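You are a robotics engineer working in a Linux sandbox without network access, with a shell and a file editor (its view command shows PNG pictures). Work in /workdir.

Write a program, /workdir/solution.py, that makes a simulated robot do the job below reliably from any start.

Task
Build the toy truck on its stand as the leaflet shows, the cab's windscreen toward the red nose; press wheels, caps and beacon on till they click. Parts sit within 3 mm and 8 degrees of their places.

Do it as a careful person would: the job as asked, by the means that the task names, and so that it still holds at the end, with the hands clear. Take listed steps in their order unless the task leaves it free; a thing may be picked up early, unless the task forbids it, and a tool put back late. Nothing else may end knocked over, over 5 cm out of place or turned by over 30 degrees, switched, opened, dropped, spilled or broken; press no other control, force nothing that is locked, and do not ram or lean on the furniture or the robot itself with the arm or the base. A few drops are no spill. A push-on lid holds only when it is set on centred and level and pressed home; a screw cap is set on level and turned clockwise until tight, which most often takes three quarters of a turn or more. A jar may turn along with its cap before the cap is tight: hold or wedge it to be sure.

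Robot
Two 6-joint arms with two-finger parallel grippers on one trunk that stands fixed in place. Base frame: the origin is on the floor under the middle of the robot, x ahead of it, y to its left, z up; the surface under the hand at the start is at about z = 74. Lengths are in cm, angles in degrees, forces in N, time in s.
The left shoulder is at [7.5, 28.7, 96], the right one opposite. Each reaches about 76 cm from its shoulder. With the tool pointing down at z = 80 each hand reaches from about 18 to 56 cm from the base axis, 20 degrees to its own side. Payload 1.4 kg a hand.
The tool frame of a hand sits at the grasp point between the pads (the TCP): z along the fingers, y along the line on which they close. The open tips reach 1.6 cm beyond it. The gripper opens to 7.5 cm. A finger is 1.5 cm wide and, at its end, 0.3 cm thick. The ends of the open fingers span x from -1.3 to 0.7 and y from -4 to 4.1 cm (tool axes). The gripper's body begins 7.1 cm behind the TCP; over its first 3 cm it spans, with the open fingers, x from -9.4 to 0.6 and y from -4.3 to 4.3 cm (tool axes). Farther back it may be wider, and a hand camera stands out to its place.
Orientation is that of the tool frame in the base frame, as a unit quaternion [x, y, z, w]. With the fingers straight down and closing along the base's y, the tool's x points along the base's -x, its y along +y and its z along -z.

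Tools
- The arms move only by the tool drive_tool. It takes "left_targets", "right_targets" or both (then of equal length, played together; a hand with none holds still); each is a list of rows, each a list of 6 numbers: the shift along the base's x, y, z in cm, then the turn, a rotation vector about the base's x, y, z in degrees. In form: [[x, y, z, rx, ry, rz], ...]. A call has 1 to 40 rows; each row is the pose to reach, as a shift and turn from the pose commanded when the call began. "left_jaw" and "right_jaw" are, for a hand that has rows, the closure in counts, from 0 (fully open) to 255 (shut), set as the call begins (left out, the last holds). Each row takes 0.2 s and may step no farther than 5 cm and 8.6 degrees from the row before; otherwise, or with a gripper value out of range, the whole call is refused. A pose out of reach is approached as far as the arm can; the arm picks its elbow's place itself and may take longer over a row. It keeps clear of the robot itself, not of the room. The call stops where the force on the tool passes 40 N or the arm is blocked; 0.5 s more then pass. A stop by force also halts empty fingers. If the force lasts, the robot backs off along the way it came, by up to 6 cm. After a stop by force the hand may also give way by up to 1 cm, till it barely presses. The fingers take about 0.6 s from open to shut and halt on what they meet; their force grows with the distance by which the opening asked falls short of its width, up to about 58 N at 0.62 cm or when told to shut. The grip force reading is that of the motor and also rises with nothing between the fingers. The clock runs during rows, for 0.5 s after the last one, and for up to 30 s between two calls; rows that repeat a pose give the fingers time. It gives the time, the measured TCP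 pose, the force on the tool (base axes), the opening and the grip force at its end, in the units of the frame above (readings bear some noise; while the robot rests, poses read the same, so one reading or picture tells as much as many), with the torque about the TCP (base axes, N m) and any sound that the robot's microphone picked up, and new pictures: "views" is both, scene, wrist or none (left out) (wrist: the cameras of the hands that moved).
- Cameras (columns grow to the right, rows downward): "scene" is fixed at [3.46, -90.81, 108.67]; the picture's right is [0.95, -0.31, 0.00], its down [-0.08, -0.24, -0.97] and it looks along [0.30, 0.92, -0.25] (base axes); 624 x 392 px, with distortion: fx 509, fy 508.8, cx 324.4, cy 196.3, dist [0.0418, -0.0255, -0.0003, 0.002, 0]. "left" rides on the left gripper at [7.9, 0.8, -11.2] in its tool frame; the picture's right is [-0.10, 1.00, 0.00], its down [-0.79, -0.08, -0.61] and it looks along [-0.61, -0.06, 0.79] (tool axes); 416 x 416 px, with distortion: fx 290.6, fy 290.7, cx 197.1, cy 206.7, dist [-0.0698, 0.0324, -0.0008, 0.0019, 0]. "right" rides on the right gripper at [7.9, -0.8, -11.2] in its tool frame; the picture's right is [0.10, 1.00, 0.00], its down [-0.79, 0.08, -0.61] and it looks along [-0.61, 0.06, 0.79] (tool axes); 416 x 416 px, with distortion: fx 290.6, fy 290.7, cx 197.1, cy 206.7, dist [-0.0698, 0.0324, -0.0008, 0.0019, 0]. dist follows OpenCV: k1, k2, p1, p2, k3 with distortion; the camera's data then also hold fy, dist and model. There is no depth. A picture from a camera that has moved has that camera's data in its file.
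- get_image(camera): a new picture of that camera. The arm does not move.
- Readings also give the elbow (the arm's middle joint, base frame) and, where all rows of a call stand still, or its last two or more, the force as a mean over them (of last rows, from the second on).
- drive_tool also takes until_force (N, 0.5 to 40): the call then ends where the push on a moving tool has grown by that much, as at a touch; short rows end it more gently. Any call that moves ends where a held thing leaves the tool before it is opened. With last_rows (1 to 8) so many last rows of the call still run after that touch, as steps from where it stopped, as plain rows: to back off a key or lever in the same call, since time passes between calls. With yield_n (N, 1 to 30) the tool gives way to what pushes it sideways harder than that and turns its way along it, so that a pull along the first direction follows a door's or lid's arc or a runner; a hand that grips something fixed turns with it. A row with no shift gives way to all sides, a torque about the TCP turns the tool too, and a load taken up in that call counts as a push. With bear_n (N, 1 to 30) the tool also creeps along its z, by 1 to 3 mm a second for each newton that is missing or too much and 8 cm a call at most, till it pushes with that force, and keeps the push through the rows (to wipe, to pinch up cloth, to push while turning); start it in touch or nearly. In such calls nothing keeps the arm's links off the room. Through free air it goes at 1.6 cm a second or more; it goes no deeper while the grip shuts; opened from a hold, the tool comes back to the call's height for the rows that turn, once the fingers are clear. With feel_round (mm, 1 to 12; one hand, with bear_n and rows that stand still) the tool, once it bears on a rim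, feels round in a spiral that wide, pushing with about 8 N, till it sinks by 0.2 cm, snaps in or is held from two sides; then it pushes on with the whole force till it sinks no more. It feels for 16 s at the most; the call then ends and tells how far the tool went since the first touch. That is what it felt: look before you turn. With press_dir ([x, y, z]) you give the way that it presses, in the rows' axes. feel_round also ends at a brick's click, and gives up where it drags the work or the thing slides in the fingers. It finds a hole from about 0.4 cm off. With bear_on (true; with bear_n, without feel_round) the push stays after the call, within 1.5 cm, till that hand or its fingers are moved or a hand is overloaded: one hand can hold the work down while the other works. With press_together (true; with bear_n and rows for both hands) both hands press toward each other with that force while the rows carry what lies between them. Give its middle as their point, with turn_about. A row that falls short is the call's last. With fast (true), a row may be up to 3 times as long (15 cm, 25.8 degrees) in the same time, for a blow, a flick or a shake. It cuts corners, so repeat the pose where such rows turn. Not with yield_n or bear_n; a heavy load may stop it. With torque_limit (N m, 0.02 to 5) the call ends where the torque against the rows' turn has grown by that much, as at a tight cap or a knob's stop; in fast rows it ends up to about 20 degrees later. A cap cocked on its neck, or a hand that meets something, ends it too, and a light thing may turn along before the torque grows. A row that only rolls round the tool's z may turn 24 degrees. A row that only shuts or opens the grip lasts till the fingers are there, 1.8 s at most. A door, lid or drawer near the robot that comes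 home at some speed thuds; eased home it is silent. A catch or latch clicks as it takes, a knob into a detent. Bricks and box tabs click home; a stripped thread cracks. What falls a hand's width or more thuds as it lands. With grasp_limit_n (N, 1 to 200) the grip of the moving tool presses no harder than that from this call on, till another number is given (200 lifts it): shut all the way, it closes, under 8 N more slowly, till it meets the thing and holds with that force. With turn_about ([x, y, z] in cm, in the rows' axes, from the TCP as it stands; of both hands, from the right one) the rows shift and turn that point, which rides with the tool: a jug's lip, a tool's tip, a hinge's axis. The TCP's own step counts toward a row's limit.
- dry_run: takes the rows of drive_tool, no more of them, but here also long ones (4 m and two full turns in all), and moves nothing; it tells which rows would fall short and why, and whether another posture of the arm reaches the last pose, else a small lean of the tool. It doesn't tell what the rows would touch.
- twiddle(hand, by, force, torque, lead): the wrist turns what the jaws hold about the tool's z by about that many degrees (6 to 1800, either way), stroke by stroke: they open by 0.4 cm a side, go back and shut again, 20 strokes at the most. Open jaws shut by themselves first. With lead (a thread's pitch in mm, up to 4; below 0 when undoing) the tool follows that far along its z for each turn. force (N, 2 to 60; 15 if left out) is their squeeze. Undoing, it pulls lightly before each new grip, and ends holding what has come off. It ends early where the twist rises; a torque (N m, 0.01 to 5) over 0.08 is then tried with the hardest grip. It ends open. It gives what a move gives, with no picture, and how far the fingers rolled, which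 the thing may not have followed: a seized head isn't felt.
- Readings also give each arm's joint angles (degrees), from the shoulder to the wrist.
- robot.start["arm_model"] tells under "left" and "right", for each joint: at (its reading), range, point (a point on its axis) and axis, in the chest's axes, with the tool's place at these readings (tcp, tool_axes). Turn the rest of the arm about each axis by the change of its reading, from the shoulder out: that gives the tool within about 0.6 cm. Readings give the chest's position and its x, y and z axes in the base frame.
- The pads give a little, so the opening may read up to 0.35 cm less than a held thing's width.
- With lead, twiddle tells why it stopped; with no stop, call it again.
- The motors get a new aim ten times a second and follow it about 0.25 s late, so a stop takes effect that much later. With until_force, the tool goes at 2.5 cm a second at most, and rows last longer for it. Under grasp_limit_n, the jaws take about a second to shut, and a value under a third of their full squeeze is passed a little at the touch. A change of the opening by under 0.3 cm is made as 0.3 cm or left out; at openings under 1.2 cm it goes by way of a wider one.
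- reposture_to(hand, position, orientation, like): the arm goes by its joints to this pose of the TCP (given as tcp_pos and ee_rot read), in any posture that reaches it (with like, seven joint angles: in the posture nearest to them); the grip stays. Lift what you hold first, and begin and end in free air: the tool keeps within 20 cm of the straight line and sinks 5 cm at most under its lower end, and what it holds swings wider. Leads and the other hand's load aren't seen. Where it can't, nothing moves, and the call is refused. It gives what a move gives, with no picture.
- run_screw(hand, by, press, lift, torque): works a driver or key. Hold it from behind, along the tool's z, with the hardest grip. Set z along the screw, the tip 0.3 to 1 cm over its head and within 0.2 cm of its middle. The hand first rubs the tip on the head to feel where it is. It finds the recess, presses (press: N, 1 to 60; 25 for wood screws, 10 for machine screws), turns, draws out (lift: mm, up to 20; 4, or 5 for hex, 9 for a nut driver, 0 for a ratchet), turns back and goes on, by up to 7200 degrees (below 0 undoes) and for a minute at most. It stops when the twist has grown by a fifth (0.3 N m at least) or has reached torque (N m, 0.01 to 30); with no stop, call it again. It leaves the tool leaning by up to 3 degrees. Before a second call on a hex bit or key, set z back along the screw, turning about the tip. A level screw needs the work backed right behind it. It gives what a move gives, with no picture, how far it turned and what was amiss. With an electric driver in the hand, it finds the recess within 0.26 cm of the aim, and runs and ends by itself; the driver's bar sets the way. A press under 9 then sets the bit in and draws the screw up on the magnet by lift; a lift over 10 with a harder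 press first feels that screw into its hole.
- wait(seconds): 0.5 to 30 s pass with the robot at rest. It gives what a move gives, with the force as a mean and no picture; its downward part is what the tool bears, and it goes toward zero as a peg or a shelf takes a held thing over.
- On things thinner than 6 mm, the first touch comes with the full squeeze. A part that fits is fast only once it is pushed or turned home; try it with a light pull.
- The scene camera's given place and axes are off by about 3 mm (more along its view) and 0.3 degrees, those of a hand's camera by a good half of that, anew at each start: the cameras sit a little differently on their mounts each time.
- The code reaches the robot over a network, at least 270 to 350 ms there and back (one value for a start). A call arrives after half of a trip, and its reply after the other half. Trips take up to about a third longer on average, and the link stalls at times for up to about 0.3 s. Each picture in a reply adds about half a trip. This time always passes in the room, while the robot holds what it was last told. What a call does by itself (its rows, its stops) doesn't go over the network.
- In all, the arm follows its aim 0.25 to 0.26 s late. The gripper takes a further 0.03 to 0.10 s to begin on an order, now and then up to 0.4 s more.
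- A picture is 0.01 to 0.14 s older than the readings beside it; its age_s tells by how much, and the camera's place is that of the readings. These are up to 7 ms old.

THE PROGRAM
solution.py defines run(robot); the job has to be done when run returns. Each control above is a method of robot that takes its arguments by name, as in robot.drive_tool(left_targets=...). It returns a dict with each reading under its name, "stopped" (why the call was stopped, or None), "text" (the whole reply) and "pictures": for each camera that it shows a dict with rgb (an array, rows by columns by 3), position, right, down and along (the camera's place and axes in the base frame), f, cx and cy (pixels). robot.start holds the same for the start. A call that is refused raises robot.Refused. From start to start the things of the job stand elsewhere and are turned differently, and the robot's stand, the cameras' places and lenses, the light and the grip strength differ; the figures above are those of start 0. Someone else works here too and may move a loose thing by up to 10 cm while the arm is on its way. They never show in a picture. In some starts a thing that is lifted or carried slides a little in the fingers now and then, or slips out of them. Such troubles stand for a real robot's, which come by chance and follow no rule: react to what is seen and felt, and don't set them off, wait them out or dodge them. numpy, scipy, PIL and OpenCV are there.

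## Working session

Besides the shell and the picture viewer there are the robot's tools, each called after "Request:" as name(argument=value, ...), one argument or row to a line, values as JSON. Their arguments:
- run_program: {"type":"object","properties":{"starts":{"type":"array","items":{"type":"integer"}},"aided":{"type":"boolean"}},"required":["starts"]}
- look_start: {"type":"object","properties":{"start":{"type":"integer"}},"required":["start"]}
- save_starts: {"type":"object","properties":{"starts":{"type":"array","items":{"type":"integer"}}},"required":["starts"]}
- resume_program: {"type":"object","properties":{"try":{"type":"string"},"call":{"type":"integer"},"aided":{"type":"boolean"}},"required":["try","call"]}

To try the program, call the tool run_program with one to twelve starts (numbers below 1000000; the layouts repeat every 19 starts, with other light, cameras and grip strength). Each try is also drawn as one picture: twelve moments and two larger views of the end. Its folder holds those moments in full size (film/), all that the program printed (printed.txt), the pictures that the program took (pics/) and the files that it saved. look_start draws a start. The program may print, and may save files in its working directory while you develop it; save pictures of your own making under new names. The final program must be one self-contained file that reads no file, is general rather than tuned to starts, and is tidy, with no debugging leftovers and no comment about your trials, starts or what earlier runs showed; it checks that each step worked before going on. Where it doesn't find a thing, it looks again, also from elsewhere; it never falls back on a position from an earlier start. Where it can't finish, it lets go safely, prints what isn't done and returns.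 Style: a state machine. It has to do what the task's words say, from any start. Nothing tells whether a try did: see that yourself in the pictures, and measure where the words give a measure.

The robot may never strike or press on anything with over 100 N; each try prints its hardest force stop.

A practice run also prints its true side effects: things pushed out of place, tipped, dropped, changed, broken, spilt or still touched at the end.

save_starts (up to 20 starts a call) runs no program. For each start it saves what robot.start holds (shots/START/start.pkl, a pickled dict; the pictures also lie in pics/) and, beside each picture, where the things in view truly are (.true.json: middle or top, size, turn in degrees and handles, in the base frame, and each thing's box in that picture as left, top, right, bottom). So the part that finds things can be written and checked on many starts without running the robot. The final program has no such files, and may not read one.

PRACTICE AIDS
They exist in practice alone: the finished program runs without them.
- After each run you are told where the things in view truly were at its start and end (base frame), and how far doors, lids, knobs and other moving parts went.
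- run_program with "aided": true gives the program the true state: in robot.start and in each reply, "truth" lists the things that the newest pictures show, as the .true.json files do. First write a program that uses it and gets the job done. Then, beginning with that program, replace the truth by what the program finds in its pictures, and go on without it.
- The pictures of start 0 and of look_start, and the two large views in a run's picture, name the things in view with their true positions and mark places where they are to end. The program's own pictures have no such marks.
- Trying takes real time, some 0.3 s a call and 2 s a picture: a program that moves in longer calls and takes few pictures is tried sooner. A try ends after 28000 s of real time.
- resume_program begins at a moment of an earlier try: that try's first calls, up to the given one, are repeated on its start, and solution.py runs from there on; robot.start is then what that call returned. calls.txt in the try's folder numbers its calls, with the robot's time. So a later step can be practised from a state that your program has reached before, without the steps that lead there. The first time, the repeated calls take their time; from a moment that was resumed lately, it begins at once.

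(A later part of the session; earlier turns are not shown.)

```bash
cd /workdir && cat src/i_hand.py src/c_parts.py
```

```text
# ---------------------------------------------------------------- moving a hand

class Setback(Exception):
    """A step did not work; the job looks again and tries anew."""


def steps_between(start, end, shift, angle):
    """Even steps from one pose to another, none longer than this."""
    change = twist_between(start, end)
    count = int(np.ceil(max(np.linalg.norm(change[:3]) / shift, np.linalg.norm(change[3:]) / angle, 1e-6)))
    return [twisted(start, change * (k + 1) / count) for k in range(count)]


def upward(tool):
    """The way up in the plane of the fingers, along which they pass clear of what lies between them."""
    return unit(EZ - tool[2, 1] * tool[:3, 1])


class Hand:
    """Moves one arm by the corrected kinematics, and takes its pictures into the scene."""

    LAG = np.r_[[0.35] * 3, [1.2 * DEG] * 3]
    FRICTION = np.array([0.04, 0.3, 0.28, 0.28, 0.1, 0.15]) * DEG
    STIFFNESS = np.array([7, 7.5, 6, 0.25, 0.22, 0.18]) / DEG

    def __init__(self, robot, scene, name):
        self.robot, self.scene, self.name, self.side = robot, scene, name, SIDES[name]
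        self.command = read_pose(robot.start, name)
        self.reading, self.view = robot.start, None
        self.load, self.lead, self.clicks = None, np.zeros(6), 0

    def __repr__(self):
        return self.name

    @property
    def joints(self):
        return self.scene.belief.joints[self.name]

    @property
    def tool(self):
        return self.scene.frame(self.name)

    @property
    def opening(self):
        return self.scene.openings[self.name]

    @property
    def grip(self):
        """The held thing's pose in the tool frame."""
        return self.scene.belief.values[self.load]

    def joints_for(self, tools):
        return self.scene.belief.joints_for(self.name, tools)

    def play(self, aims, look=False, opening=None, rest=1, touching=False, **options):
        """Plays poses of the tool, as the motors read them, as rows. Tells whether all were reached."""
        aims = [step for start, end in zip([self.command, *aims], aims) for step in steps_between(start, end, 4.6, 8 * DEG)]
        while True:
            rows = []
            while aims and len(rows) < 36 - rest and (not rows or np.linalg.norm(rows[-1][3:]) < 150):
                aim = aims.pop(0)
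                rows.append(twist_between(self.command, aim) / [1, 1, 1, DEG, DEG, DEG])
            rows = [row.round(3).tolist() for row in rows + rows[-1:] * (0 if aims else rest)]
            arguments = {self.name + '_targets': rows, 'views': 'wrist' if look and not aims else 'none', **options}
            if opening is not None:
                arguments[self.name + '_jaw'] = int(np.clip(round(255 * (1 - opening / 7.6)), 0, 255))
            try:
                self.take(self.robot.drive_tool(**arguments))
            except self.robot.Refused as refusal:
                raise Setback('a move was refused (%s)' % refusal) from refusal
            reached = not self.reading['stopped'] and 'out of reach' not in self.reading['text']
            read = read_pose(self.reading, self.name)
            lag = twist_between(read, aim) * reached
            self.command = twisted(read, lag if touching else np.clip(lag, -self.LAG, self.LAG))
            if not reached or not aims:
                return reached

    def drive(self, path, *arguments, **options):
        """Goes along a path of joint readings."""
        return self.play(arm_chain(self.side, np.array(path))[2], *arguments, **options)

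    def take_slack(self, direction):
        """Sets the lead that the joints need against their friction while the tool goes this way."""
        tool = self.tool
        change = self.joints_for(tool) - self.joints_for(shifted(tool, -0.7 * direction))
        self.lead = np.clip(np.nan_to_num(change) / 2, -self.FRICTION, self.FRICTION)

    def approach(self, tool, direction, run=0.7, sway=0.0, **options):
        """Comes to a pose with a run-up, so that friction holds each joint back as it did the last time."""
        run_up = sway * unit(np.cross(tool[:3, 3] - SHOULDER * [1, self.side, 1], EZ)) - run * direction
        while run > 0.1 and joint_room(self.joints_for(shifted(tool, run_up))) < 0:
            run, run_up = 0.7 * run, 0.7 * run_up
        path = self.reachable([shifted(tool, share * run_up) for share in (0.6, 0.3, 0)])
        path = np.concatenate([self.line(shifted(tool, run_up)), path])
        if not self.drive(path + self.lead, touching=True, **options):
            raise Setback('the %s hand was held up' % self.name)
        self.lead = np.clip(self.lead + 0.8 * (path[-1] - self.joints), -2 * DEG, 2 * DEG)

    def advance(self, tool, step=0.3, **options):
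        """Goes on in the way of the last approach; what it meets is pushed only by the give of the joints."""
        return self.drive(self.line(tool, step) + self.lead, touching=True, **options)

    def give(self, joints, point, force):
        """How far the joints give when the hand pushes with this force (N) at a point in the tool frame."""
        points, axes, tool = arm_chain(self.side, joints)
        return np.cross(axes, apply(tool, point) - points) @ force / 100 / self.STIFFNESS

    def push(self, tool, point, force):
        """Holds a pose while the force builds up, and then lets the force go again."""
        joints = self.reachable([tool])[0]
        shares = np.r_[np.linspace(0, 1, 9), 1, 1, np.linspace(1, 0, 6)][:, None]
        self.drive(joints + self.lead + shares * self.give(joints, point, force), touching=True)

    def take(self, reading):
        self.reading = reading
        self.clicks += any(sound in str(reading.get('heard')) for sound in ('snap', 'click'))
        self.scene.read(reading)
        if self.name in reading['pictures']:
            self.view = self.scene.observe(self.name, reading['pictures'][self.name])

    def look(self):
        self.view = self.scene.observe(self.name, self.robot.get_image(camera=self.name)['pictures'][self.name])
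        return self.view

    def sees(self, thing):
        """Whether the last picture showed the thing where it is believed to be."""
        return thing in self.view.fits and self.view.fits[thing].taken

    def jaws(self, opening, look=False):
        self.play([self.command], look, opening, rest=2, touching=True)

    def shut(self, force=200):
        """Shuts the fingers, with no more than this force (N) till they are next shut."""
        self.play([self.command], opening=0, rest=2, touching=True, grasp_limit_n=force)

    def park(self):
        if np.abs(self.joints - REST_JOINTS).max() > 3 * DEG:
            self.travel(REST_JOINTS)

    def set_down(self):
        """Lowers the held thing onto what lies under it, and lets go."""
        height = Relief(self.room()).above(apply(self.scene.frame(self.load), self.load.shape.cloud)).min()
        self.advance(shifted(self.tool, -height * EZ), 0.7)
        self.scene.belief.hand_over(self.load, None)
        self.load = None
        self.jaws(min(self.opening + 0.8, OPEN))
        self.rise()

    def room(self, without=()):
        return Room(self.scene, self.name, without)

    def route(self, joints, opening=None, room=None):
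        load = (self.load.shape, self.grip) if self.load else None
        return (room or self.room()).route(self.joints, joints, max(self.opening, opening or 0), load)

    def hover(self, tool, **options):
        """Goes to, or nearly to, a pose in free air."""
        joints = self.scene.belief.joints_near(self.name, tool)
        if joint_room(joints) < -2 * DEG:
            raise Setback('the %s hand cannot reach that far' % self.name)
        self.travel(joints, **options)

    def travel(self, joints, look=False, opening=None, path=None):
        """Goes to these joint readings by a clear way."""
        path = self.route(joints, opening) if path is None else path
        if path is None:
            raise Setback('no clear way for the %s hand' % self.name)
        path = np.r_[[self.joints], path]
        if not self.drive(path[1:], look, opening, rest=2 if look else 0):
            if 'left the tool' in str(self.reading['stopped']):
                self.jaws(0)
                raise Setback('the %s slipped out of the fingers' % self.load)
            passed = np.linalg.norm(path - self.joints, axis=1).argmin()
            self.drive(path[max(passed - 1, 0)::-1][:4])
            raise Setback('the %s hand was held up on its way' % self.name)

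    def reachable(self, tools):
        path = self.joints_for(np.array(tools))
        if joint_room(path).min() < -2 * DEG:
            raise Setback('the %s hand cannot reach that far' % self.name)
        return path

    def line(self, tool, step=1.5):
        """Joint readings along the straight way to a tool pose, as far as it is within reach."""
        tools = steps_between(self.tool, tool, step, 5 * DEG)
        path = self.joints_for(np.array(tools))
        return np.r_[[self.joints], path[joint_room(path) > -2 * DEG]][-len(tools):]

    def rise(self, height=3.5, **options):
        """Lifts the hand, as far as it reaches: straight up with a load, else along the fingers."""
        way = EZ if self.load else upward(self.tool)
        tools = [shifted(self.tool, up * way) for up in np.arange(0.35, height + 0.1, 0.7)]
        path = np.r_[self.joints_for(np.array(tools[:2])), [self.scene.belief.joints_near(self.name, tool) for tool in tools[2:]]]
        return self.drive([self.joints, *path[joint_room(path) > -2 * DEG]], **options)

    def viewpoints(self, target, distance, steepness=None, azimuth=None, aside=21 * DEG):
        """Joint readings from which the camera sees a point from about this distance, the best first.

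        The sight is wished to fall this steeply and to run along this azimuth.
        """
        mount = self.scene.belief.values[self.name, 'camera']
        sight = np.array([-np.sin(aside), 0, np.cos(aside)])
        yaws, tilts, rolls = (grid.ravel() * DEG for grid in np.meshgrid(np.arange(-180, 180, 15), np.arange(-40, 51, 10),
                                                                        (-25, 0, 25)))
        rotations = axis_turns(2, yaws) @ axis_turns(0, rolls) @ axis_turns(1, -tilts) @ DOWN
        sights = rotations @ sight
        tools = np.tile(np.eye(4), (len(rotations), 1, 1))
        tools[:, :3, :3], tools[:, :3, 3] = rotations, target - distance * sights - rotations @ mount[:3, 3]
        joints = self.joints_for(tools)
        costs = 0.25 * np.linalg.norm(joints - self.joints, axis=1) + 0.3 * np.abs(rolls)
        if steepness is not None:
            costs += 2 * np.abs(np.arcsin(-sights[:, 2]) - steepness)
        if azimuth is not None:
            costs += np.abs((np.arctan2(sights[:, 1], sights[:, 0]) - azimuth + np.pi) % (2 * np.pi) - np.pi)
        fine = joint_room(joints) > 4 * DEG
        return [(joints[index], tools[index]) for index in np.argsort(costs) if fine[index]]

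    def look_at(self, target, distance, steepness=None, azimuth=None, margin=1.4):
        """Takes the camera to a place from which it sees a point, and gives the view, or None."""
        room, tried = self.room(), 0
        load = (self.load.shape, self.grip) if self.load else None
        for reach in (distance, distance + 4, distance + 9):
            for joints, tool in self.viewpoints(target, reach, steepness, azimuth):
                if room.in_view(tool, target) and room.arm_fits(joints) and room.hand_gap(tool, self.opening, load) > margin:
                    path, tried = self.route(joints, room=room), tried + 1
                    if path is not None:
                        self.travel(joints, look=True, path=path)
                        return self.view
                    if tried > 5:
                        return None
        return None

# ---------------------------------------------------------------- the kit

TABLE_LEVEL, MAT_LEVEL, CHASSIS_LEVEL = 74.0, 75.1, 77.1
CORNERS = [(1, 1), (1, -1), (-1, 1), (-1, -1)]
POST_X, POST_Y, POST_HEIGHT = 8.4, 1.9, 3.5
AXLE_X = 2.06
MAT_BOX = (-33.85, 33.85, -19.45, 10.45)
ALONG_X = pose(rotation=axes_from(EZ, EX))
ALONG_Y = pose(rotation=axes_from(EX, EY))


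def face(position, normal):
    """A frame on an upright face: x runs level along it, y up and z out."""
    return pose(position, axes_from(EZ, normal))


def chassis_shape():
    """x points to the nose, and the origin is on the plate's top."""
    solids = [box(-9.3, 9.3, -3.9, 3.9, -0.4, 0, 'wood')]
    for sx, sy in CORNERS:
        solids += fence(sx * 0.7, sx * 7.6, sy * 1.4, sy * 3.9, 0.2, 0.6, 'wood')
        solids.append(cylinder(0.24, 0, POST_HEIGHT, 'wood', sx * POST_X, sy * POST_Y, count=12))
    marks = [patch(rectangle(7.7, 9.3, *across), 0, 'red', 'any') for across in ((-3.9, -2.7), (-1.1, 1.1), (2.7, 3.9))]
    return Shape(solids, marks, step=0.25)


def stand_shape():
    """The rail and the blocks between which the chassis lies loose, in its frame."""
    floor = MAT_LEVEL - CHASSIS_LEVEL
    solids = [box(-10.2, 10.2, -2.15, 2.15, floor, -0.4, 'wood')]
    for side in (1, -1):
        solids += [box(-1.6, 1.6, side * 4.0, side * 4.8, floor, 0, 'wood'),
                   box(side * 9.4, side * 10.2, -1.2, 1.2, -0.4, 0, 'wood')]
    return Shape(solids, step=0.25)


def mat_shape():
    """The mat, in the axes of the chassis that stands on it, with the origin on its top."""
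    return Shape([], [patch(rectangle(*MAT_BOX), 0, 'mat', 'any')], step=1.0,
                 plain=[box(*MAT_BOX, TABLE_LEVEL - MAT_LEVEL, -0.02, 'wood')])


class Grid:
    """The lines that are printed on the mat, as stretches from one crossing to the next."""

    def __init__(self):
        across = [(x, y - 4.5, 0, 0, 1, 0) for x in range(-32, 33, 2) for y in range(-12, 13, 2)]
        along = [(x, y - 4.5, 0, 1, 0, 0) for x in range(-31, 32, 2) for y in range(-13, 14, 2)]
        self.points, self.tangents = np.hsplit(np.array(across + along, float), 2)
        self.spots = self.points[:, None] + np.linspace(-0.8, 0.8, 17)[:, None] * self.tangents[:, None]


def leaflet_shape():
    """The leaflet on its easel, in the chassis's axes, with the origin at the middle of its foot."""
    lean = pose(rotation=turn(EX, 60 * DEG))
    outline = rectangle(-22, 22, 0, 30.5)
    return Shape([], [patch(outline, 0, 'white', 'any', lean)], step=1.0,
                 plain=[Solid(outline, -3, -0.02, 'white', frame=lean)])


def motor_shape():
    """x points to the gearbox end and z along the axle."""
    can = circle(1.0, count=28)
    can[:, 1] = can[:, 1].clip(-0.75, 0.75)
    can = can[np.sort(ConvexHull(can).vertices)]
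    solids = [box(-0.54, 3.14, -1.08, 1.08, -0.93, 0.93, 'yellow'),
              Solid(can, -2.66, -0.54, 'grey', smooth=True, frame=ALONG_X),
              Solid(can, -3.13, -2.66, 'black', smooth=True, frame=ALONG_X),
              cylinder(0.44, 0.93, 1.33, 'any', AXLE_X, count=12),
              cylinder(0.26, 1.33, 2.23, 'any', AXLE_X, count=12)]
    return Shape(solids, step=0.15)


def wheel_shape():
    """z points out of the closed face."""
    hole = patch(circle(0.28, count=16), 0, 'any', 'red', pose((0, 0, -0.78), turn(EX, np.pi)))
    return Shape([cylinder(2.08, -0.54, 0.54, 'black', count=48), cylinder(2.02, 0.54, 0.78, 'red', count=48),
                  cylinder(2.02, -0.78, -0.54, 'red', count=48)], [hole], creases=False)


def sleeve_shape(colour, radius, length, hole, top=None):
    """A spacer or, with a bevelled top of some colour, a cap or beacon: the hole is at the end toward -z."""
    below = pose((0, 0, -length / 2), turn(EX, np.pi))
    marks = [patch(circle(hole, count=12), 0, 'any', colour, below)]
    if not top:
        marks.append(patch(circle(hole, count=12), length / 2, 'any', colour))
        return Shape([cylinder(radius, -length / 2, length / 2, colour)], marks, step=0.12)
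    marks.append(patch(circle(radius - 0.02), length / 2 - 0.06, top, 'any'))
    return Shape([cylinder(radius, -length / 2, length / 2 - 0.08, colour)], marks, step=0.12,
                 plain=[cylinder(radius - 0.14, length / 2 - 0.08, length / 2, top)])


def cab_shape():
    """x points out of the windscreen, and the origin is in the middle of the box."""
    marks = [patch(rectangle(-1.87, 1.87, 0.1, 1.45), 0, 'any', 'orange', face((2.0, 0, 0), EX))]
    for side in (1, -1):
        marks.append(patch(rectangle(-side * 0.12, -side * 1.54, 0.2, 1.4), 0, 'any', 'orange',
                           face((0, side * 2.3, 0), side * EY)))
    return Shape([box(-2.0, 2.0, -2.3, 2.3, -1.8, 1.8, 'orange'), cylinder(0.24, 1.8, 2.6, 'any', count=12)], marks)


def battery_shape():
    return Shape([box(low, high, -1.3, 1.3, -0.8, 0.8, colour)
                  for low, high, colour in ((-2.3, -0.73, 'black'), (-0.73, 0.73, 'white'), (0.73, 2.3, 'black'))])


def deck_shape():
    """x points to the cab's frame, and the origin is on the plate's top."""
    solids = ([box(-9.3, 9.3, -2.8, 2.8, -0.4, 0, 'white')] + fence(2.3, 6.9, -2.6, 2.6, 0.2, 0.5, 'orange')
              + fence(-6.2, -1.0, -1.6, 1.6, 0.2, 0.5, 'wood'))
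    marks = [patch(circle(0.28, sx * POST_X, sy * POST_Y, 12), 0, 'any', 'white') for sx, sy in CORNERS]
    return Shape(solids, marks, step=0.25)


class Kind:
    """A sort of part: its shape, the colour it is found by, the ways it can rest on a level and the grip (N) it bears."""

    def __init__(self, name, count, shape, colour, rests, sizes=None, anchor=(0, 0, 0), spun=False, period=360, grip=200):
        self.name, self.count, self.shape, self.colour, self.grip = name, count, shape, colour, grip
        self.colours = {solid.colours[0] for solid in shape.solids} - {'any'}
        self.sizes, self.anchor, self.spun, self.period = sizes, np.array(anchor, float), spun, period
        self.rests = []
        for rotation in rests:
            upright = spun and abs(rotation[2, 2]) > 0.99
            yaws = [0.0] if upright else np.arange(0, period, 20) * DEG
            self.rests.append((rotation, -(shape.corners @ rotation[2]).min(), yaws))

    def __repr__(self):
        return self.name

    def apart(self, frame, other):
        """How far two poses are from taking up the same room."""
        if self.spun:
            return (np.linalg.norm(frame[:3, 3] - other[:3, 3])
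                    + self.shape.radius * np.linalg.norm(np.cross(frame[:3, 2], other[:3, 2])))
        twists = [twist_between(frame @ flat_pose(0, 0, 0, angle * DEG), other) for angle in range(0, 360, self.period)]
        return min(np.linalg.norm(twist[:3]) + self.shape.radius * np.linalg.norm(twist[3:]) / 2 for twist in twists)


def rolled(*degrees):
    return [turn(EX, angle * DEG) for angle in degrees]


def pitched(*degrees):
    return [turn(EY, angle * DEG) for angle in degrees]


GRID = Grid()
CHASSIS = Kind('chassis', 1, chassis_shape(), 'wood', [])
STAND = Kind('stand', 1, stand_shape(), 'wood', [])
MAT = Kind('mat', 1, mat_shape(), 'mat', [])
LEAFLET = Kind('leaflet', 1, leaflet_shape(), 'white', [])
DECK = Kind('deck', 1, deck_shape(), 'orange', rolled(0), (1.5, 16), anchor=(4.6, 0, 0.3))
MOTOR = Kind('motor', 4, motor_shape(), 'yellow', rolled(0, 90, -90, 140, -140) + pitched(90, -90), (2, 22), anchor=(1.3, 0, 0))
WHEEL = Kind('wheel', 4, wheel_shape(), 'red', rolled(0, 90), (2, 26), spun=True)
SPACER = Kind('spacer', 4, sleeve_shape('blue', 0.64, 2.28, 0.27), 'blue', rolled(0, 90), (0.6, 6), spun=True, period=180)
CAP = Kind('cap', 4, sleeve_shape('grey', 0.64, 1.4, 0.25, 'white'), 'bright', rolled(0, 90), (0.5, 4.5), spun=True)
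BEACON = Kind('beacon', 1, sleeve_shape('green', 0.79, 1.5, 0.25, 'green'), 'green', rolled(0, 90), (0.8, 7), spun=True)
CAB = Kind('cab', 1, cab_shape(), 'orange', rolled(0, 90, -90) + pitched(90, -90), (7, 45), grip=7)
BATTERY = Kind('battery', 1, battery_shape(), 'bright', rolled(0, 90), (1.5, 9), period=180)
LOOSE_KINDS = [DECK, MOTOR, WHEEL, CAB, SPACER, BEACON, CAP, BATTERY]
HOLLOW, SLEEVES = [WHEEL, CAP, BEACON], [SPACER, CAP, BEACON]

# ---------------------------------------------------------------- the robot's own parts

PLATFORM = Shape([], plain=[box(-30, 16.8, -45, 45, 79, 86.3, 'black'), box(-12, 8, -9, 9, 79, 170, 'black')])
FINGER_OUTLINES = [([(0.56, 1.6), (-0.64, 1.6), (-2.78, -1.2), (0.6, -1.2)], 0.27, 0.75),
                   ([(0.6, -1.2), (-2.9, -1.2), (-6.2, -4.0), (0.6, -4.0)], 0.75, 1.75),
                   ([(0.6, -4.0), (-6.2, -4.0), (-9.4, -5.1), (-9.4, -7.1), (0.6, -7.1)], 2.4, 2.4)]


def finger_solids(side, opening):
    """The sections of one finger in the tool frame, from its tip back."""
    frame = pose((0, side * (opening / 2 + 0.03), 0), np.column_stack([EX, -side * EZ, side * EY]))
    solids = []
    for outline, thin, thick in FINGER_OUTLINES:
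        outline = np.array(outline)[::-side]
        heights = np.interp(outline[:, 1], [outline[:, 1].min(), outline[:, 1].max()], [thick, thin])
        solids.append(Solid(outline * [1, -side], 0, heights, 'black', frame=frame))
    return solids


@lru_cache(maxsize=200)
def finger_shape(opening):
    """Both fingers and the gripper's body, as the hand's own camera sees them."""
    left, right = finger_solids(1, opening), finger_solids(-1, opening)
    return Shape([left[0], right[0]], plain=left[1:] + right[1:] + [box(-9.4, 0.8, -6.4, 6.4, -10, -5.6, 'black')],
                 creases=False)


@lru_cache(maxsize=200)
def hand_shape(side, opening):
    """The room that a hand takes up, with its wrist and camera, and with some to spare far from the tips."""
    camera = pose((7.9, 0.78 * side, -11.3), axes_from([-0.79, -0.08 * side, -0.61], [-0.61, -0.06 * side, 0.79]))
    reach = opening / 2 + 2.7
    body = [box(-9.7, 0.8, -reach, reach, -7.1, -4.9, 'black'), box(-9.4, 0.8, -5.0, 5.0, -8.6, -7.1, 'black'),
            box(-9.0, -1.0, -3.4, 3.4, -11.4, -8.6, 'black'), cylinder(3.2, -19.5, -11.4, 'black', -4.4, count=8),
            box(-2.0, 8.0, -1.2, 1.2, -13.0, -11.4, 'black'), box(-1.3, 1.3, -1.3, 1.3, -2.5, 0.3, 'black', frame=camera)]
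    return Shape(finger_solids(1, opening) + finger_solids(-1, opening) + body, step=0.45)
```

```bash
cd /workdir && cat src/f_belief.py && cat p.sh && cat e2.py && cat rec.py && sed -n 1,80p t75.py
```

```text
# ---------------------------------------------------------------- the estimate

def carry(offset):
    """Takes a twist about one point into the same motion about a point at this offset from it."""
    result = np.eye(6)
    result[:3, 3:] = np.cross(offset, np.eye(3))
    return result


class Belief:
    """A Kalman filter over the arms' errors and the poses of all things.

    A pose is kept in the frame of its parent: a hand, another thing, or None for the room. An arm's
    errors are a shift and tilt of its base, the offsets of its joints, how they give under load, and
    a play that is lost as the arm moves on. Together they turn the fingertips, but hardly shift them.
    """

    ARM_SPREAD = np.r_[[1.5] * 3, [0.4 * DEG] * 3, np.array([1.5, 2, 2, 4, 3, 3]) * DEG,
                       np.array([0, 0.15, 0.3, 0.7, 1.0, 0.7]) * DEG]
    PLAY = np.array([0.1, 0.1, 0.15, 0.25, 0.25, 0.25]) * DEG
    PLAY_SPAN = 40 * DEG
    TIP_SPREAD = 0.6
    PIVOT = np.array([40.0, 0.0, MAT_LEVEL])

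    def __init__(self):
        self.values, self.parents, self.slots, self.joints = {}, {}, {}, {}
        self.covariance = np.zeros((0, 0))
        for hand in SIDES:
            deviations = np.r_[self.ARM_SPREAD, self.PLAY]
            self.put(hand, np.zeros(len(deviations)), np.diag(deviations ** 2))
        for hand, side in SIDES.items():
            for x, y in ((28, 30), (35, 0), (52, 15)):
                self.joints[hand] = arm_joints(side, pose((x, side * y, 80), DOWN))
                gain = self.linearised(hand)[1][:3]
                shared = self.covariance @ gain.T
                self.covariance -= shared @ np.linalg.solve(gain @ shared + self.TIP_SPREAD ** 2 * np.eye(3), shared.T)
        self.joints = {}

    def put(self, key, value, covariance, parent=None):
        """Begins an estimate anew."""
        if key not in self.slots:
            self.slots[key] = slice(len(self.covariance), len(self.covariance) + len(covariance))
            self.covariance = np.pad(self.covariance, (0, len(covariance)))
        slot = self.slots[key]
        self.covariance[slot, :] = self.covariance[:, slot] = 0
        self.covariance[slot, slot] = covariance
        self.values[key], self.parents[key] = value, parent

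    def drop(self, key):
        slot = self.slots.pop(key)
        self.covariance = np.delete(np.delete(self.covariance, slot, axis=0), slot, axis=1)
        for name, other in self.slots.items():
            if other.start > slot.start:
                self.slots[name] = slice(other.start - 6, other.stop - 6)
        del self.values[key], self.parents[key]

    def loosen(self, key, covariance):
        self.covariance[self.slots[key], self.slots[key]] += covariance

    def loosen_arm(self, hand, shift=0.1):
        """Allows for a play well beyond the usual, and for the work having been pushed along the table."""
        self.loosen(hand, np.diag(np.r_[shift, shift, 0, 0, 0, 0.2 * DEG, np.zeros(12), 3 * self.PLAY] ** 2))

    def read_joints(self, hand, joints):
        moved = np.linalg.norm(joints - self.joints.get(hand, joints))
        keep = np.exp(-moved / self.PLAY_SPAN - 0.03 * min(moved / DEG, 1))
        play = slice(self.slots[hand].stop - 6, self.slots[hand].stop)
        self.values[hand] = self.values[hand] * np.r_[np.ones(18), np.full(6, keep)]
        self.covariance[play, :] *= keep
        self.covariance[:, play] *= keep
        self.covariance[play, play] += np.diag(self.PLAY ** 2 * (1 - keep ** 2))
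        self.joints[hand] = joints

    def arm_base(self, hand):
        errors = self.values[hand]
        return pose(errors[:3]) @ about(self.PIVOT, turn(errors[3:6]))

    def joint_errors(self, hand, joints):
        errors = self.values[hand]
        keep = np.exp(-np.linalg.norm(joints - self.joints[hand], axis=-1, keepdims=True) / self.PLAY_SPAN)
        return errors[6:12] + errors[12:18] * joint_loads(SIDES[hand], joints) + errors[18:] * keep

    def tool_at(self, hand, joints):
        """Where the tool truly is at these joint readings."""
        return self.arm_base(hand) @ arm_chain(SIDES[hand], joints + self.joint_errors(hand, joints))[2]

    def joints_for(self, hand, tools):
        """The joint readings at which the tool truly has these poses."""
        true = arm_joints(SIDES[hand], inverse(self.arm_base(hand)) @ tools)
        return true - self.joint_errors(hand, true - self.joint_errors(hand, true))

    def joints_near(self, hand, tool):
        """The joint readings for a pose in free air; if the arm is too short, the tool leans back toward the shoulder."""
        axis = unit(np.cross(tool[:3, 3] - SHOULDER * [1, SIDES[hand], 1], EZ))
        leans = np.arange(0, 31, 2) * DEG
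        joints = self.joints_for(hand, np.array([pose(tool[:3, 3], turn(axis, lean) @ tool[:3, :3]) for lean in leans]))
        return joints[(np.minimum(joint_room(joints), 3 * DEG) - 0.2 * leans).argmax()]

    def frame(self, key):
        if key is None:
            return np.eye(4)
        if key in SIDES:
            return self.tool_at(key, self.joints[key])
        return self.frame(self.parents[key]) @ self.values[key]

    def linearised(self, key):
        """A pose in the room, and how its twist follows from the filter's state."""
        gain = np.zeros((6, len(self.covariance)))
        if key is None:
            return np.eye(4), gain
        if key in SIDES:
            joints, base = self.joints[key], self.arm_base(key)
            points, axes, tool = arm_chain(SIDES[key], joints + self.joint_errors(key, joints))
            points, axes, tool = apply(base, points), axes @ base[:3, :3].T, base @ tool
            turns = np.c_[np.cross(axes, tool[:3, 3] - points), axes].T
            gain[:, self.slots[key]] = np.c_[carry(tool[:3, 3] - self.PIVOT), turns,
                                             turns * joint_loads(SIDES[key], joints), turns]
            return tool, gain
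        parent, gain = self.linearised(self.parents[key])
        frame = parent @ self.values[key]
        gain = carry(frame[:3, 3] - parent[:3, 3]) @ gain
        gain[:, self.slots[key]] += np.kron(np.eye(2), parent[:3, :3])
        return frame, gain

    def relative(self, key, other):
        """A pose in the room, and how it moves with the state against another one."""
        frame, gain = self.linearised(key)
        base, base_gain = self.linearised(other)
        return frame, base, gain - carry(frame[:3, 3] - base[:3, 3]) @ base_gain

    def doubt(self, key, other):
        """Covariance, in base axes, of one pose as seen from another."""
        gain = self.relative(key, other)[2]
        return gain @ self.covariance @ gain.T

    def hand_over(self, key, parent):
        """From now on the thing keeps its place against this parent."""
        frame, base, gain = self.relative(key, parent)
        gain = np.kron(np.eye(2), base[:3, :3].T) @ gain
        slot, shared = self.slots[key], gain @ self.covariance
        own = shared @ gain.T
        self.covariance[slot, :], self.covariance[:, slot] = shared, shared.T
        self.covariance[slot, slot] = own
        self.values[key], self.parents[key] = inverse(base) @ frame, parent

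    def absorb(self, key, other, anchor, frame, information, pull, alone=False):
        """Takes in a finding: with the other at the anchor, the thing would lie about at this frame.

        The finding's log likelihood is pull . t - t . information . t / 2 for a twist t of the frame.
        With alone, no estimate but the thing's own is changed.
        """
        before, step = dict(self.values), np.zeros(len(self.covariance))
        for _ in range(3):
            now, base, gain = self.relative(key, other)
            motion = anchor @ inverse(base)
            gain = np.kron(np.eye(2), motion[:3, :3]) @ gain
            error = twist_between(frame, motion @ now) - gain @ step
            shared = self.covariance @ gain.T
            weight = shared @ np.linalg.inv(np.eye(6) + information @ gain @ shared)
            last, step = step, weight @ (pull - information @ error)
            for name, slot in self.slots.items():
                self.values[name] = before[name] + step[slot] if name in SIDES else twisted(before[name], step[slot])
            if np.abs(gain @ (step - last)).max() < 0.01:
                break
        learnt = weight @ information @ shared.T
        if alone:
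            self.values = {**before, key: self.values[key]}
            kept = np.ones(len(learnt), bool)
            kept[self.slots[key]] = False
            learnt[np.ix_(kept, kept)] = 0
        self.covariance -= learnt
        self.covariance = (self.covariance + self.covariance.T) / 2
#!/bin/bash
cd /workdir; { echo "from ed import *"; cat; } > /tmp/p.py; PYTHONPATH=.:$PYTHONPATH python3 /tmp/p.py 2>&1 | tail -3 | cut -c1-300
def run(robot): start_job(robot,limit=900)
import pickle, time, traceback, os, sys, types, re
np.set_printoptions(precision=2,suppress=True,linewidth=220)
cv2.setNumThreads(1)
START=int(re.findall(r'start(\d+)',os.getcwd())[0]) if 'start' in os.getcwd() else -1
class Rec:
    def __init__(s,robot):
        s.robot=robot; s.start=robot.start; s.Refused=robot.Refused; s.log=[]; s.t0=time.time(); s.inside=0; s.n=0; s.keep('start',{},robot.start)
    def keep(s,n,kw,r):
        r=dict(r); r['pictures']={k:dict(p,rgb=cv2.imencode('.png',p['rgb'],[cv2.IMWRITE_PNG_COMPRESSION,1])[1]) for k,p in r.get('pictures',{}).items() if k!='scene'}
        s.last=r
        with open('log.pkl','ab') as f: pickle.dump((n,kw,r),f)
    def __getattr__(s,name):
        if name.startswith('__'): raise AttributeError(name)
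        def call(**kw):
            if s.n>=s.limit or os.path.exists('/workdir/STOP'): raise RuntimeError('dev limit')
            t=time.time(); r=getattr(s.robot,name)(**kw); s.inside+=time.time()-t; s.n+=1; s.keep(name,kw,r)
            note('  #%d %s stop=%s'%(s.n,name,r.get('stopped'))) if r.get('stopped') else None
            return r
        return call
KINDS={k.name:k for k in [CHASSIS,STAND,MAT,LEAFLET]+LOOSE_KINDS}
class Pk(pickle.Pickler):
    def persistent_id(s,o):
        if isinstance(o,Kind): return ('kind',o.name)
        if isinstance(o,Shape):
            for k in KINDS.values():
                if k.shape is o: return ('shape',k.name)
        if isinstance(o,Rec): return ('robot',0)
        if isinstance(o,(View,Patch,Edges)): return ('none',0)
        if isinstance(o,type) and globals().get(o.__name__) is o and o.__module__==Job.__module__: return ('class',o.__name__)
        if isinstance(o,dict) and 'pictures' in o: return ('dict',{k:v for k,v in o.items() if k!='pictures'})
class Up(pickle.Unpickler):
    def persistent_load(s,p):
        return {'kind':lambda:KINDS[p[1]],'shape':lambda:KINDS[p[1]].shape,'robot':lambda:s.robot,'none':lambda:None,'class':lambda:globals()[p[1]],'dict':lambda:p[1]}[p[0]]()
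def note(*a):
    with open('notes.txt','a') as f: print(*a,file=f)
def checkpoint(job,robot,state):
    os.makedirs('ck',exist_ok=True)
    for l in job.scene.lenses.values(): l.__dict__.setdefault('x',0)
    maps={h:(l.__dict__.pop('maps'),l.__dict__.pop('inside')) for h,l in job.scene.lenses.items()}
    with open('ck/%d.pkl'%robot.n,'wb') as f: Pk(f).dump((job,state))
    for h,l in job.scene.lenses.items(): l.maps,l.inside=maps[h]
    if not os.path.exists('ck/maps.pkl'): pickle.dump(maps,open('ck/maps.pkl','wb'))
Thing.doubted=False
def restore(folder,n,robot):
    u=Up(open('%s/ck/%d.pkl'%(folder,n),'rb')); u.robot=robot; job,state=u.load(); maps=pickle.load(open(folder+'/ck/maps.pkl','rb'))
    for h,l in job.scene.lenses.items(): l.maps,l.inside=maps[h]
    if robot: robot.n=n; open('first.txt','w').write(str(n))
    return job,state
def brief(v): return ' '.join('%s:%.0f,%.0f/%d/%.0f%s'%(str(k)[:3],100*x.quality,100*x.match,x.support,x.surprise,'' if x.taken else '!') for k,x in v.fits.items() if x.expected>8 and k.kind not in (MAT,LEAFLET))
ROBOT=[None]
_observe=Scene.observe
def _obs(self,hand,picture,*a):
    v=_observe(self,hand,picture,*a); n=ROBOT[0].n; note("  #%d %s %s%s"%(n,hand[0],"" if v.anchored else "NOGRID ",brief(v)))
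    with open('seen.pkl','ab') as f: pickle.dump((n,hand,v.camera,self.lenses[hand].casts[-15:],self.frame(hand),self.openings[hand],[(t.kind.name,self.frame(t),t in v.fits and v.fits[t].taken) for t in self.things]),f)
    return v
Scene.observe=_obs
def extra(r): return ' | '.join(l for l in r['text'].split('\n') if not re.match(r'(left|right|chest|clock|head|stops so|taken)',l) or 'out of reach' in l)[:200]
NAMES={'drive motor':'motor','bottle cap wheel':'wheel','spacer':'spacer','post cap':'cap','truck cab':'cab','battery pack':'battery','truck deck':'deck','beacon':'beacon'}
def true_err(job,t):
    tr=ROBOT[0].last.get('truth') or []; tr=tr.get('things',[]) if isinstance(tr,dict) else tr
    c=apply(job.scene.frame(t),t.shape.middle); d=[np.array(x['centre'])-c for x in tr if NAMES.get(x['name'])==t.kind.name]
    return min(d,key=np.linalg.norm) if d else None
def offs(job):
    if not job.thing or not job.seat or job.spin is None or job.thing not in job.scene.things: return ''
    seat=job.seat; F=job.scene.frame(job.thing); S=seat.pose()@job.spin; B=job.scene.frame(seat.base.thing)[:3,:3]
    tw=twist_between(S,F); r=job.hand.reading; h=job.hand.name
    ang=angle_between(F[:3,2],S[:3,2])/DEG if job.thing.kind.spun else B.T@tw[3:]/DEG
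    return '#%d off %s ang %s F %s w %.2f %s'%(ROBOT[0].n,B.T@tw[:3],np.round(ang,1),(B.T@np.array(r[h+'_ft_force'])).round(0),r[h+'_grip_width'],extra(r))
STATES='survey choose search study plan pick put_down bring insert release check squeeze press recover finish'.split()
def wrap(name):
    f=getattr(Job,name)
    def g(self):
        if name not in ('choose','plan','release'): checkpoint(self,ROBOT[0],name)
        note('%s @%d %s %s'%(name,ROBOT[0].n,self.thing,self.hand))
        if name=='release': note('  I in',offs(self))
        try: r=f(self)
        except Setback as e: note('  SETBACK @%d %s: %s'%(ROBOT[0].n,name,e)); raise
        if name=='plan' and self.move and r==self.pick:
            m=self.move; note('  move',self.thing,m.hand,'w',m.width,'cost %.1f'%m.cost,'z',(m.source@m.grasp)[:3,2],(m.target@m.grasp)[:3,2],'from',m.source[:3,3].round(1),'to',m.target[:3,3].round(1),'seat' if m.seat else 'rest')
        if name=='survey' and getattr(ROBOT[0],'survey_only',0): report(self); return None
        if name=='check': note('  I sits',self.thing,offs(self))
        return r
    g.__name__=name; setattr(Job,name,g)
def after(cls,name,fn):
    f=getattr(cls,name)
    def g(self,*a,**k):
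        r=f(self,*a,**k)
        try: fn(self,r,*a)
        except Exception as e: note('  LOGERR',name,e)
        return r
    setattr(cls,name,g)
JOB=[None]
def report(job):
    checkpoint(job,ROBOT[0],'choose')
    print('count',' '.join('%s%d'%(k.name[:3],len(job.scene.of_kind(k))) for k in LOOSE_KINDS if len(job.scene.of_kind(k))!=k.count),'leaflet',bool(job.scene.leaflet))
after(Job,'line_up',lambda s,r,o:note('  I mouth',s.thing,offs(s)))
after(Hand,'advance',lambda s,r,*a:note('  I   adv',offs(JOB[0])) if s.load and JOB[0].seat and JOB[0].spin is not None else None)
after(Hand,'push',lambda s,r,*a:note('  I push #%d'%ROBOT[0].n,r,a[2],s.tool[:3,3]-a[0][:3,3],extra(s.reading)))
after(Hand,'shut',lambda s,r,*a:note('  I jaws #%d'%ROBOT[0].n,s.opening,s.reading[s.name+'_finger_force'],extra(s.reading)))
after(Job,'verdict',lambda s,r,seat:note('  I verdict #%d'%ROBOT[0].n,seat.kind,r,s.scene.filling(s.hand.view,seat.thing,seat.pose())))
after(Scene,'relocate',lambda s,r,v,t,*d:r and note('  relocate #%d'%ROBOT[0].n,t,brief(v)))
def start_job(robot,resume=None,limit=1500,prepare=None,survey_only=0):
    r=Rec(robot); r.survey_only=survey_only; ROBOT[0]=r; r.limit=limit
    for s in STATES: wrap(s)
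    try:
        if resume: job,state=restore('/workdir/runs/'+resume[0],resume[1],r); state=resume[2] if len(resume)>2 else state
        else: job,state=Job(r),'find_chassis'
        JOB[0]=job
        if prepare: prepare(job)
        job.run(getattr(job,state))
    except Exception: print(traceback.format_exc()[-400:]); note(traceback.format_exc())
    print('calls',r.n,'real %.0f cpu %.0f'%(time.time()-r.t0,time.process_time()))
from ck import *
import ck as CK
data=pickle.load(open('ends.pkl','rb')); last=None
W=np.array([(2.0,y,0.8,1,0,0) for y in (-1.2,0,1.2)]+[(x,2.3*s,0.8,0,s,0) for s in (1,-1) for x in (0.55,0.85,1.15)],float)
for run,n,state,cur,frame in data:
    if cur!='cab': continue
    if run!=last: CK._LOGS.clear(); last=run
    v=getview(run,n); others=[(k.shape,f) for k,f in v.things if np.linalg.norm(f[:3,3]-frame[:3,3])>1e-6]+[(finger_shape(round(v.opening,1)),v.tool)]
    out=[]
    for F in (frame,frame@flat_pose(0,0,0,np.pi)):
        p=apply(F,W[:,:3]); fac=(unit(v.camera[:3,3]-p)*(W[:,3:]@F[:3,:3].T)).sum(axis=1); ok=(fac>0.2)&v.sees(p,others)
        out.append((sample(v.share('orange'),v.project(p)[None])[0][ok].round(1).tolist(),fac[ok].round(1).tolist()[::3]))
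    print(run[:3],run[9:],n,state[0],str(out).replace('0000000','').replace(' ','')[:170] if 0 else [([round(x,1) for x in a],b) for a,b in out])
```

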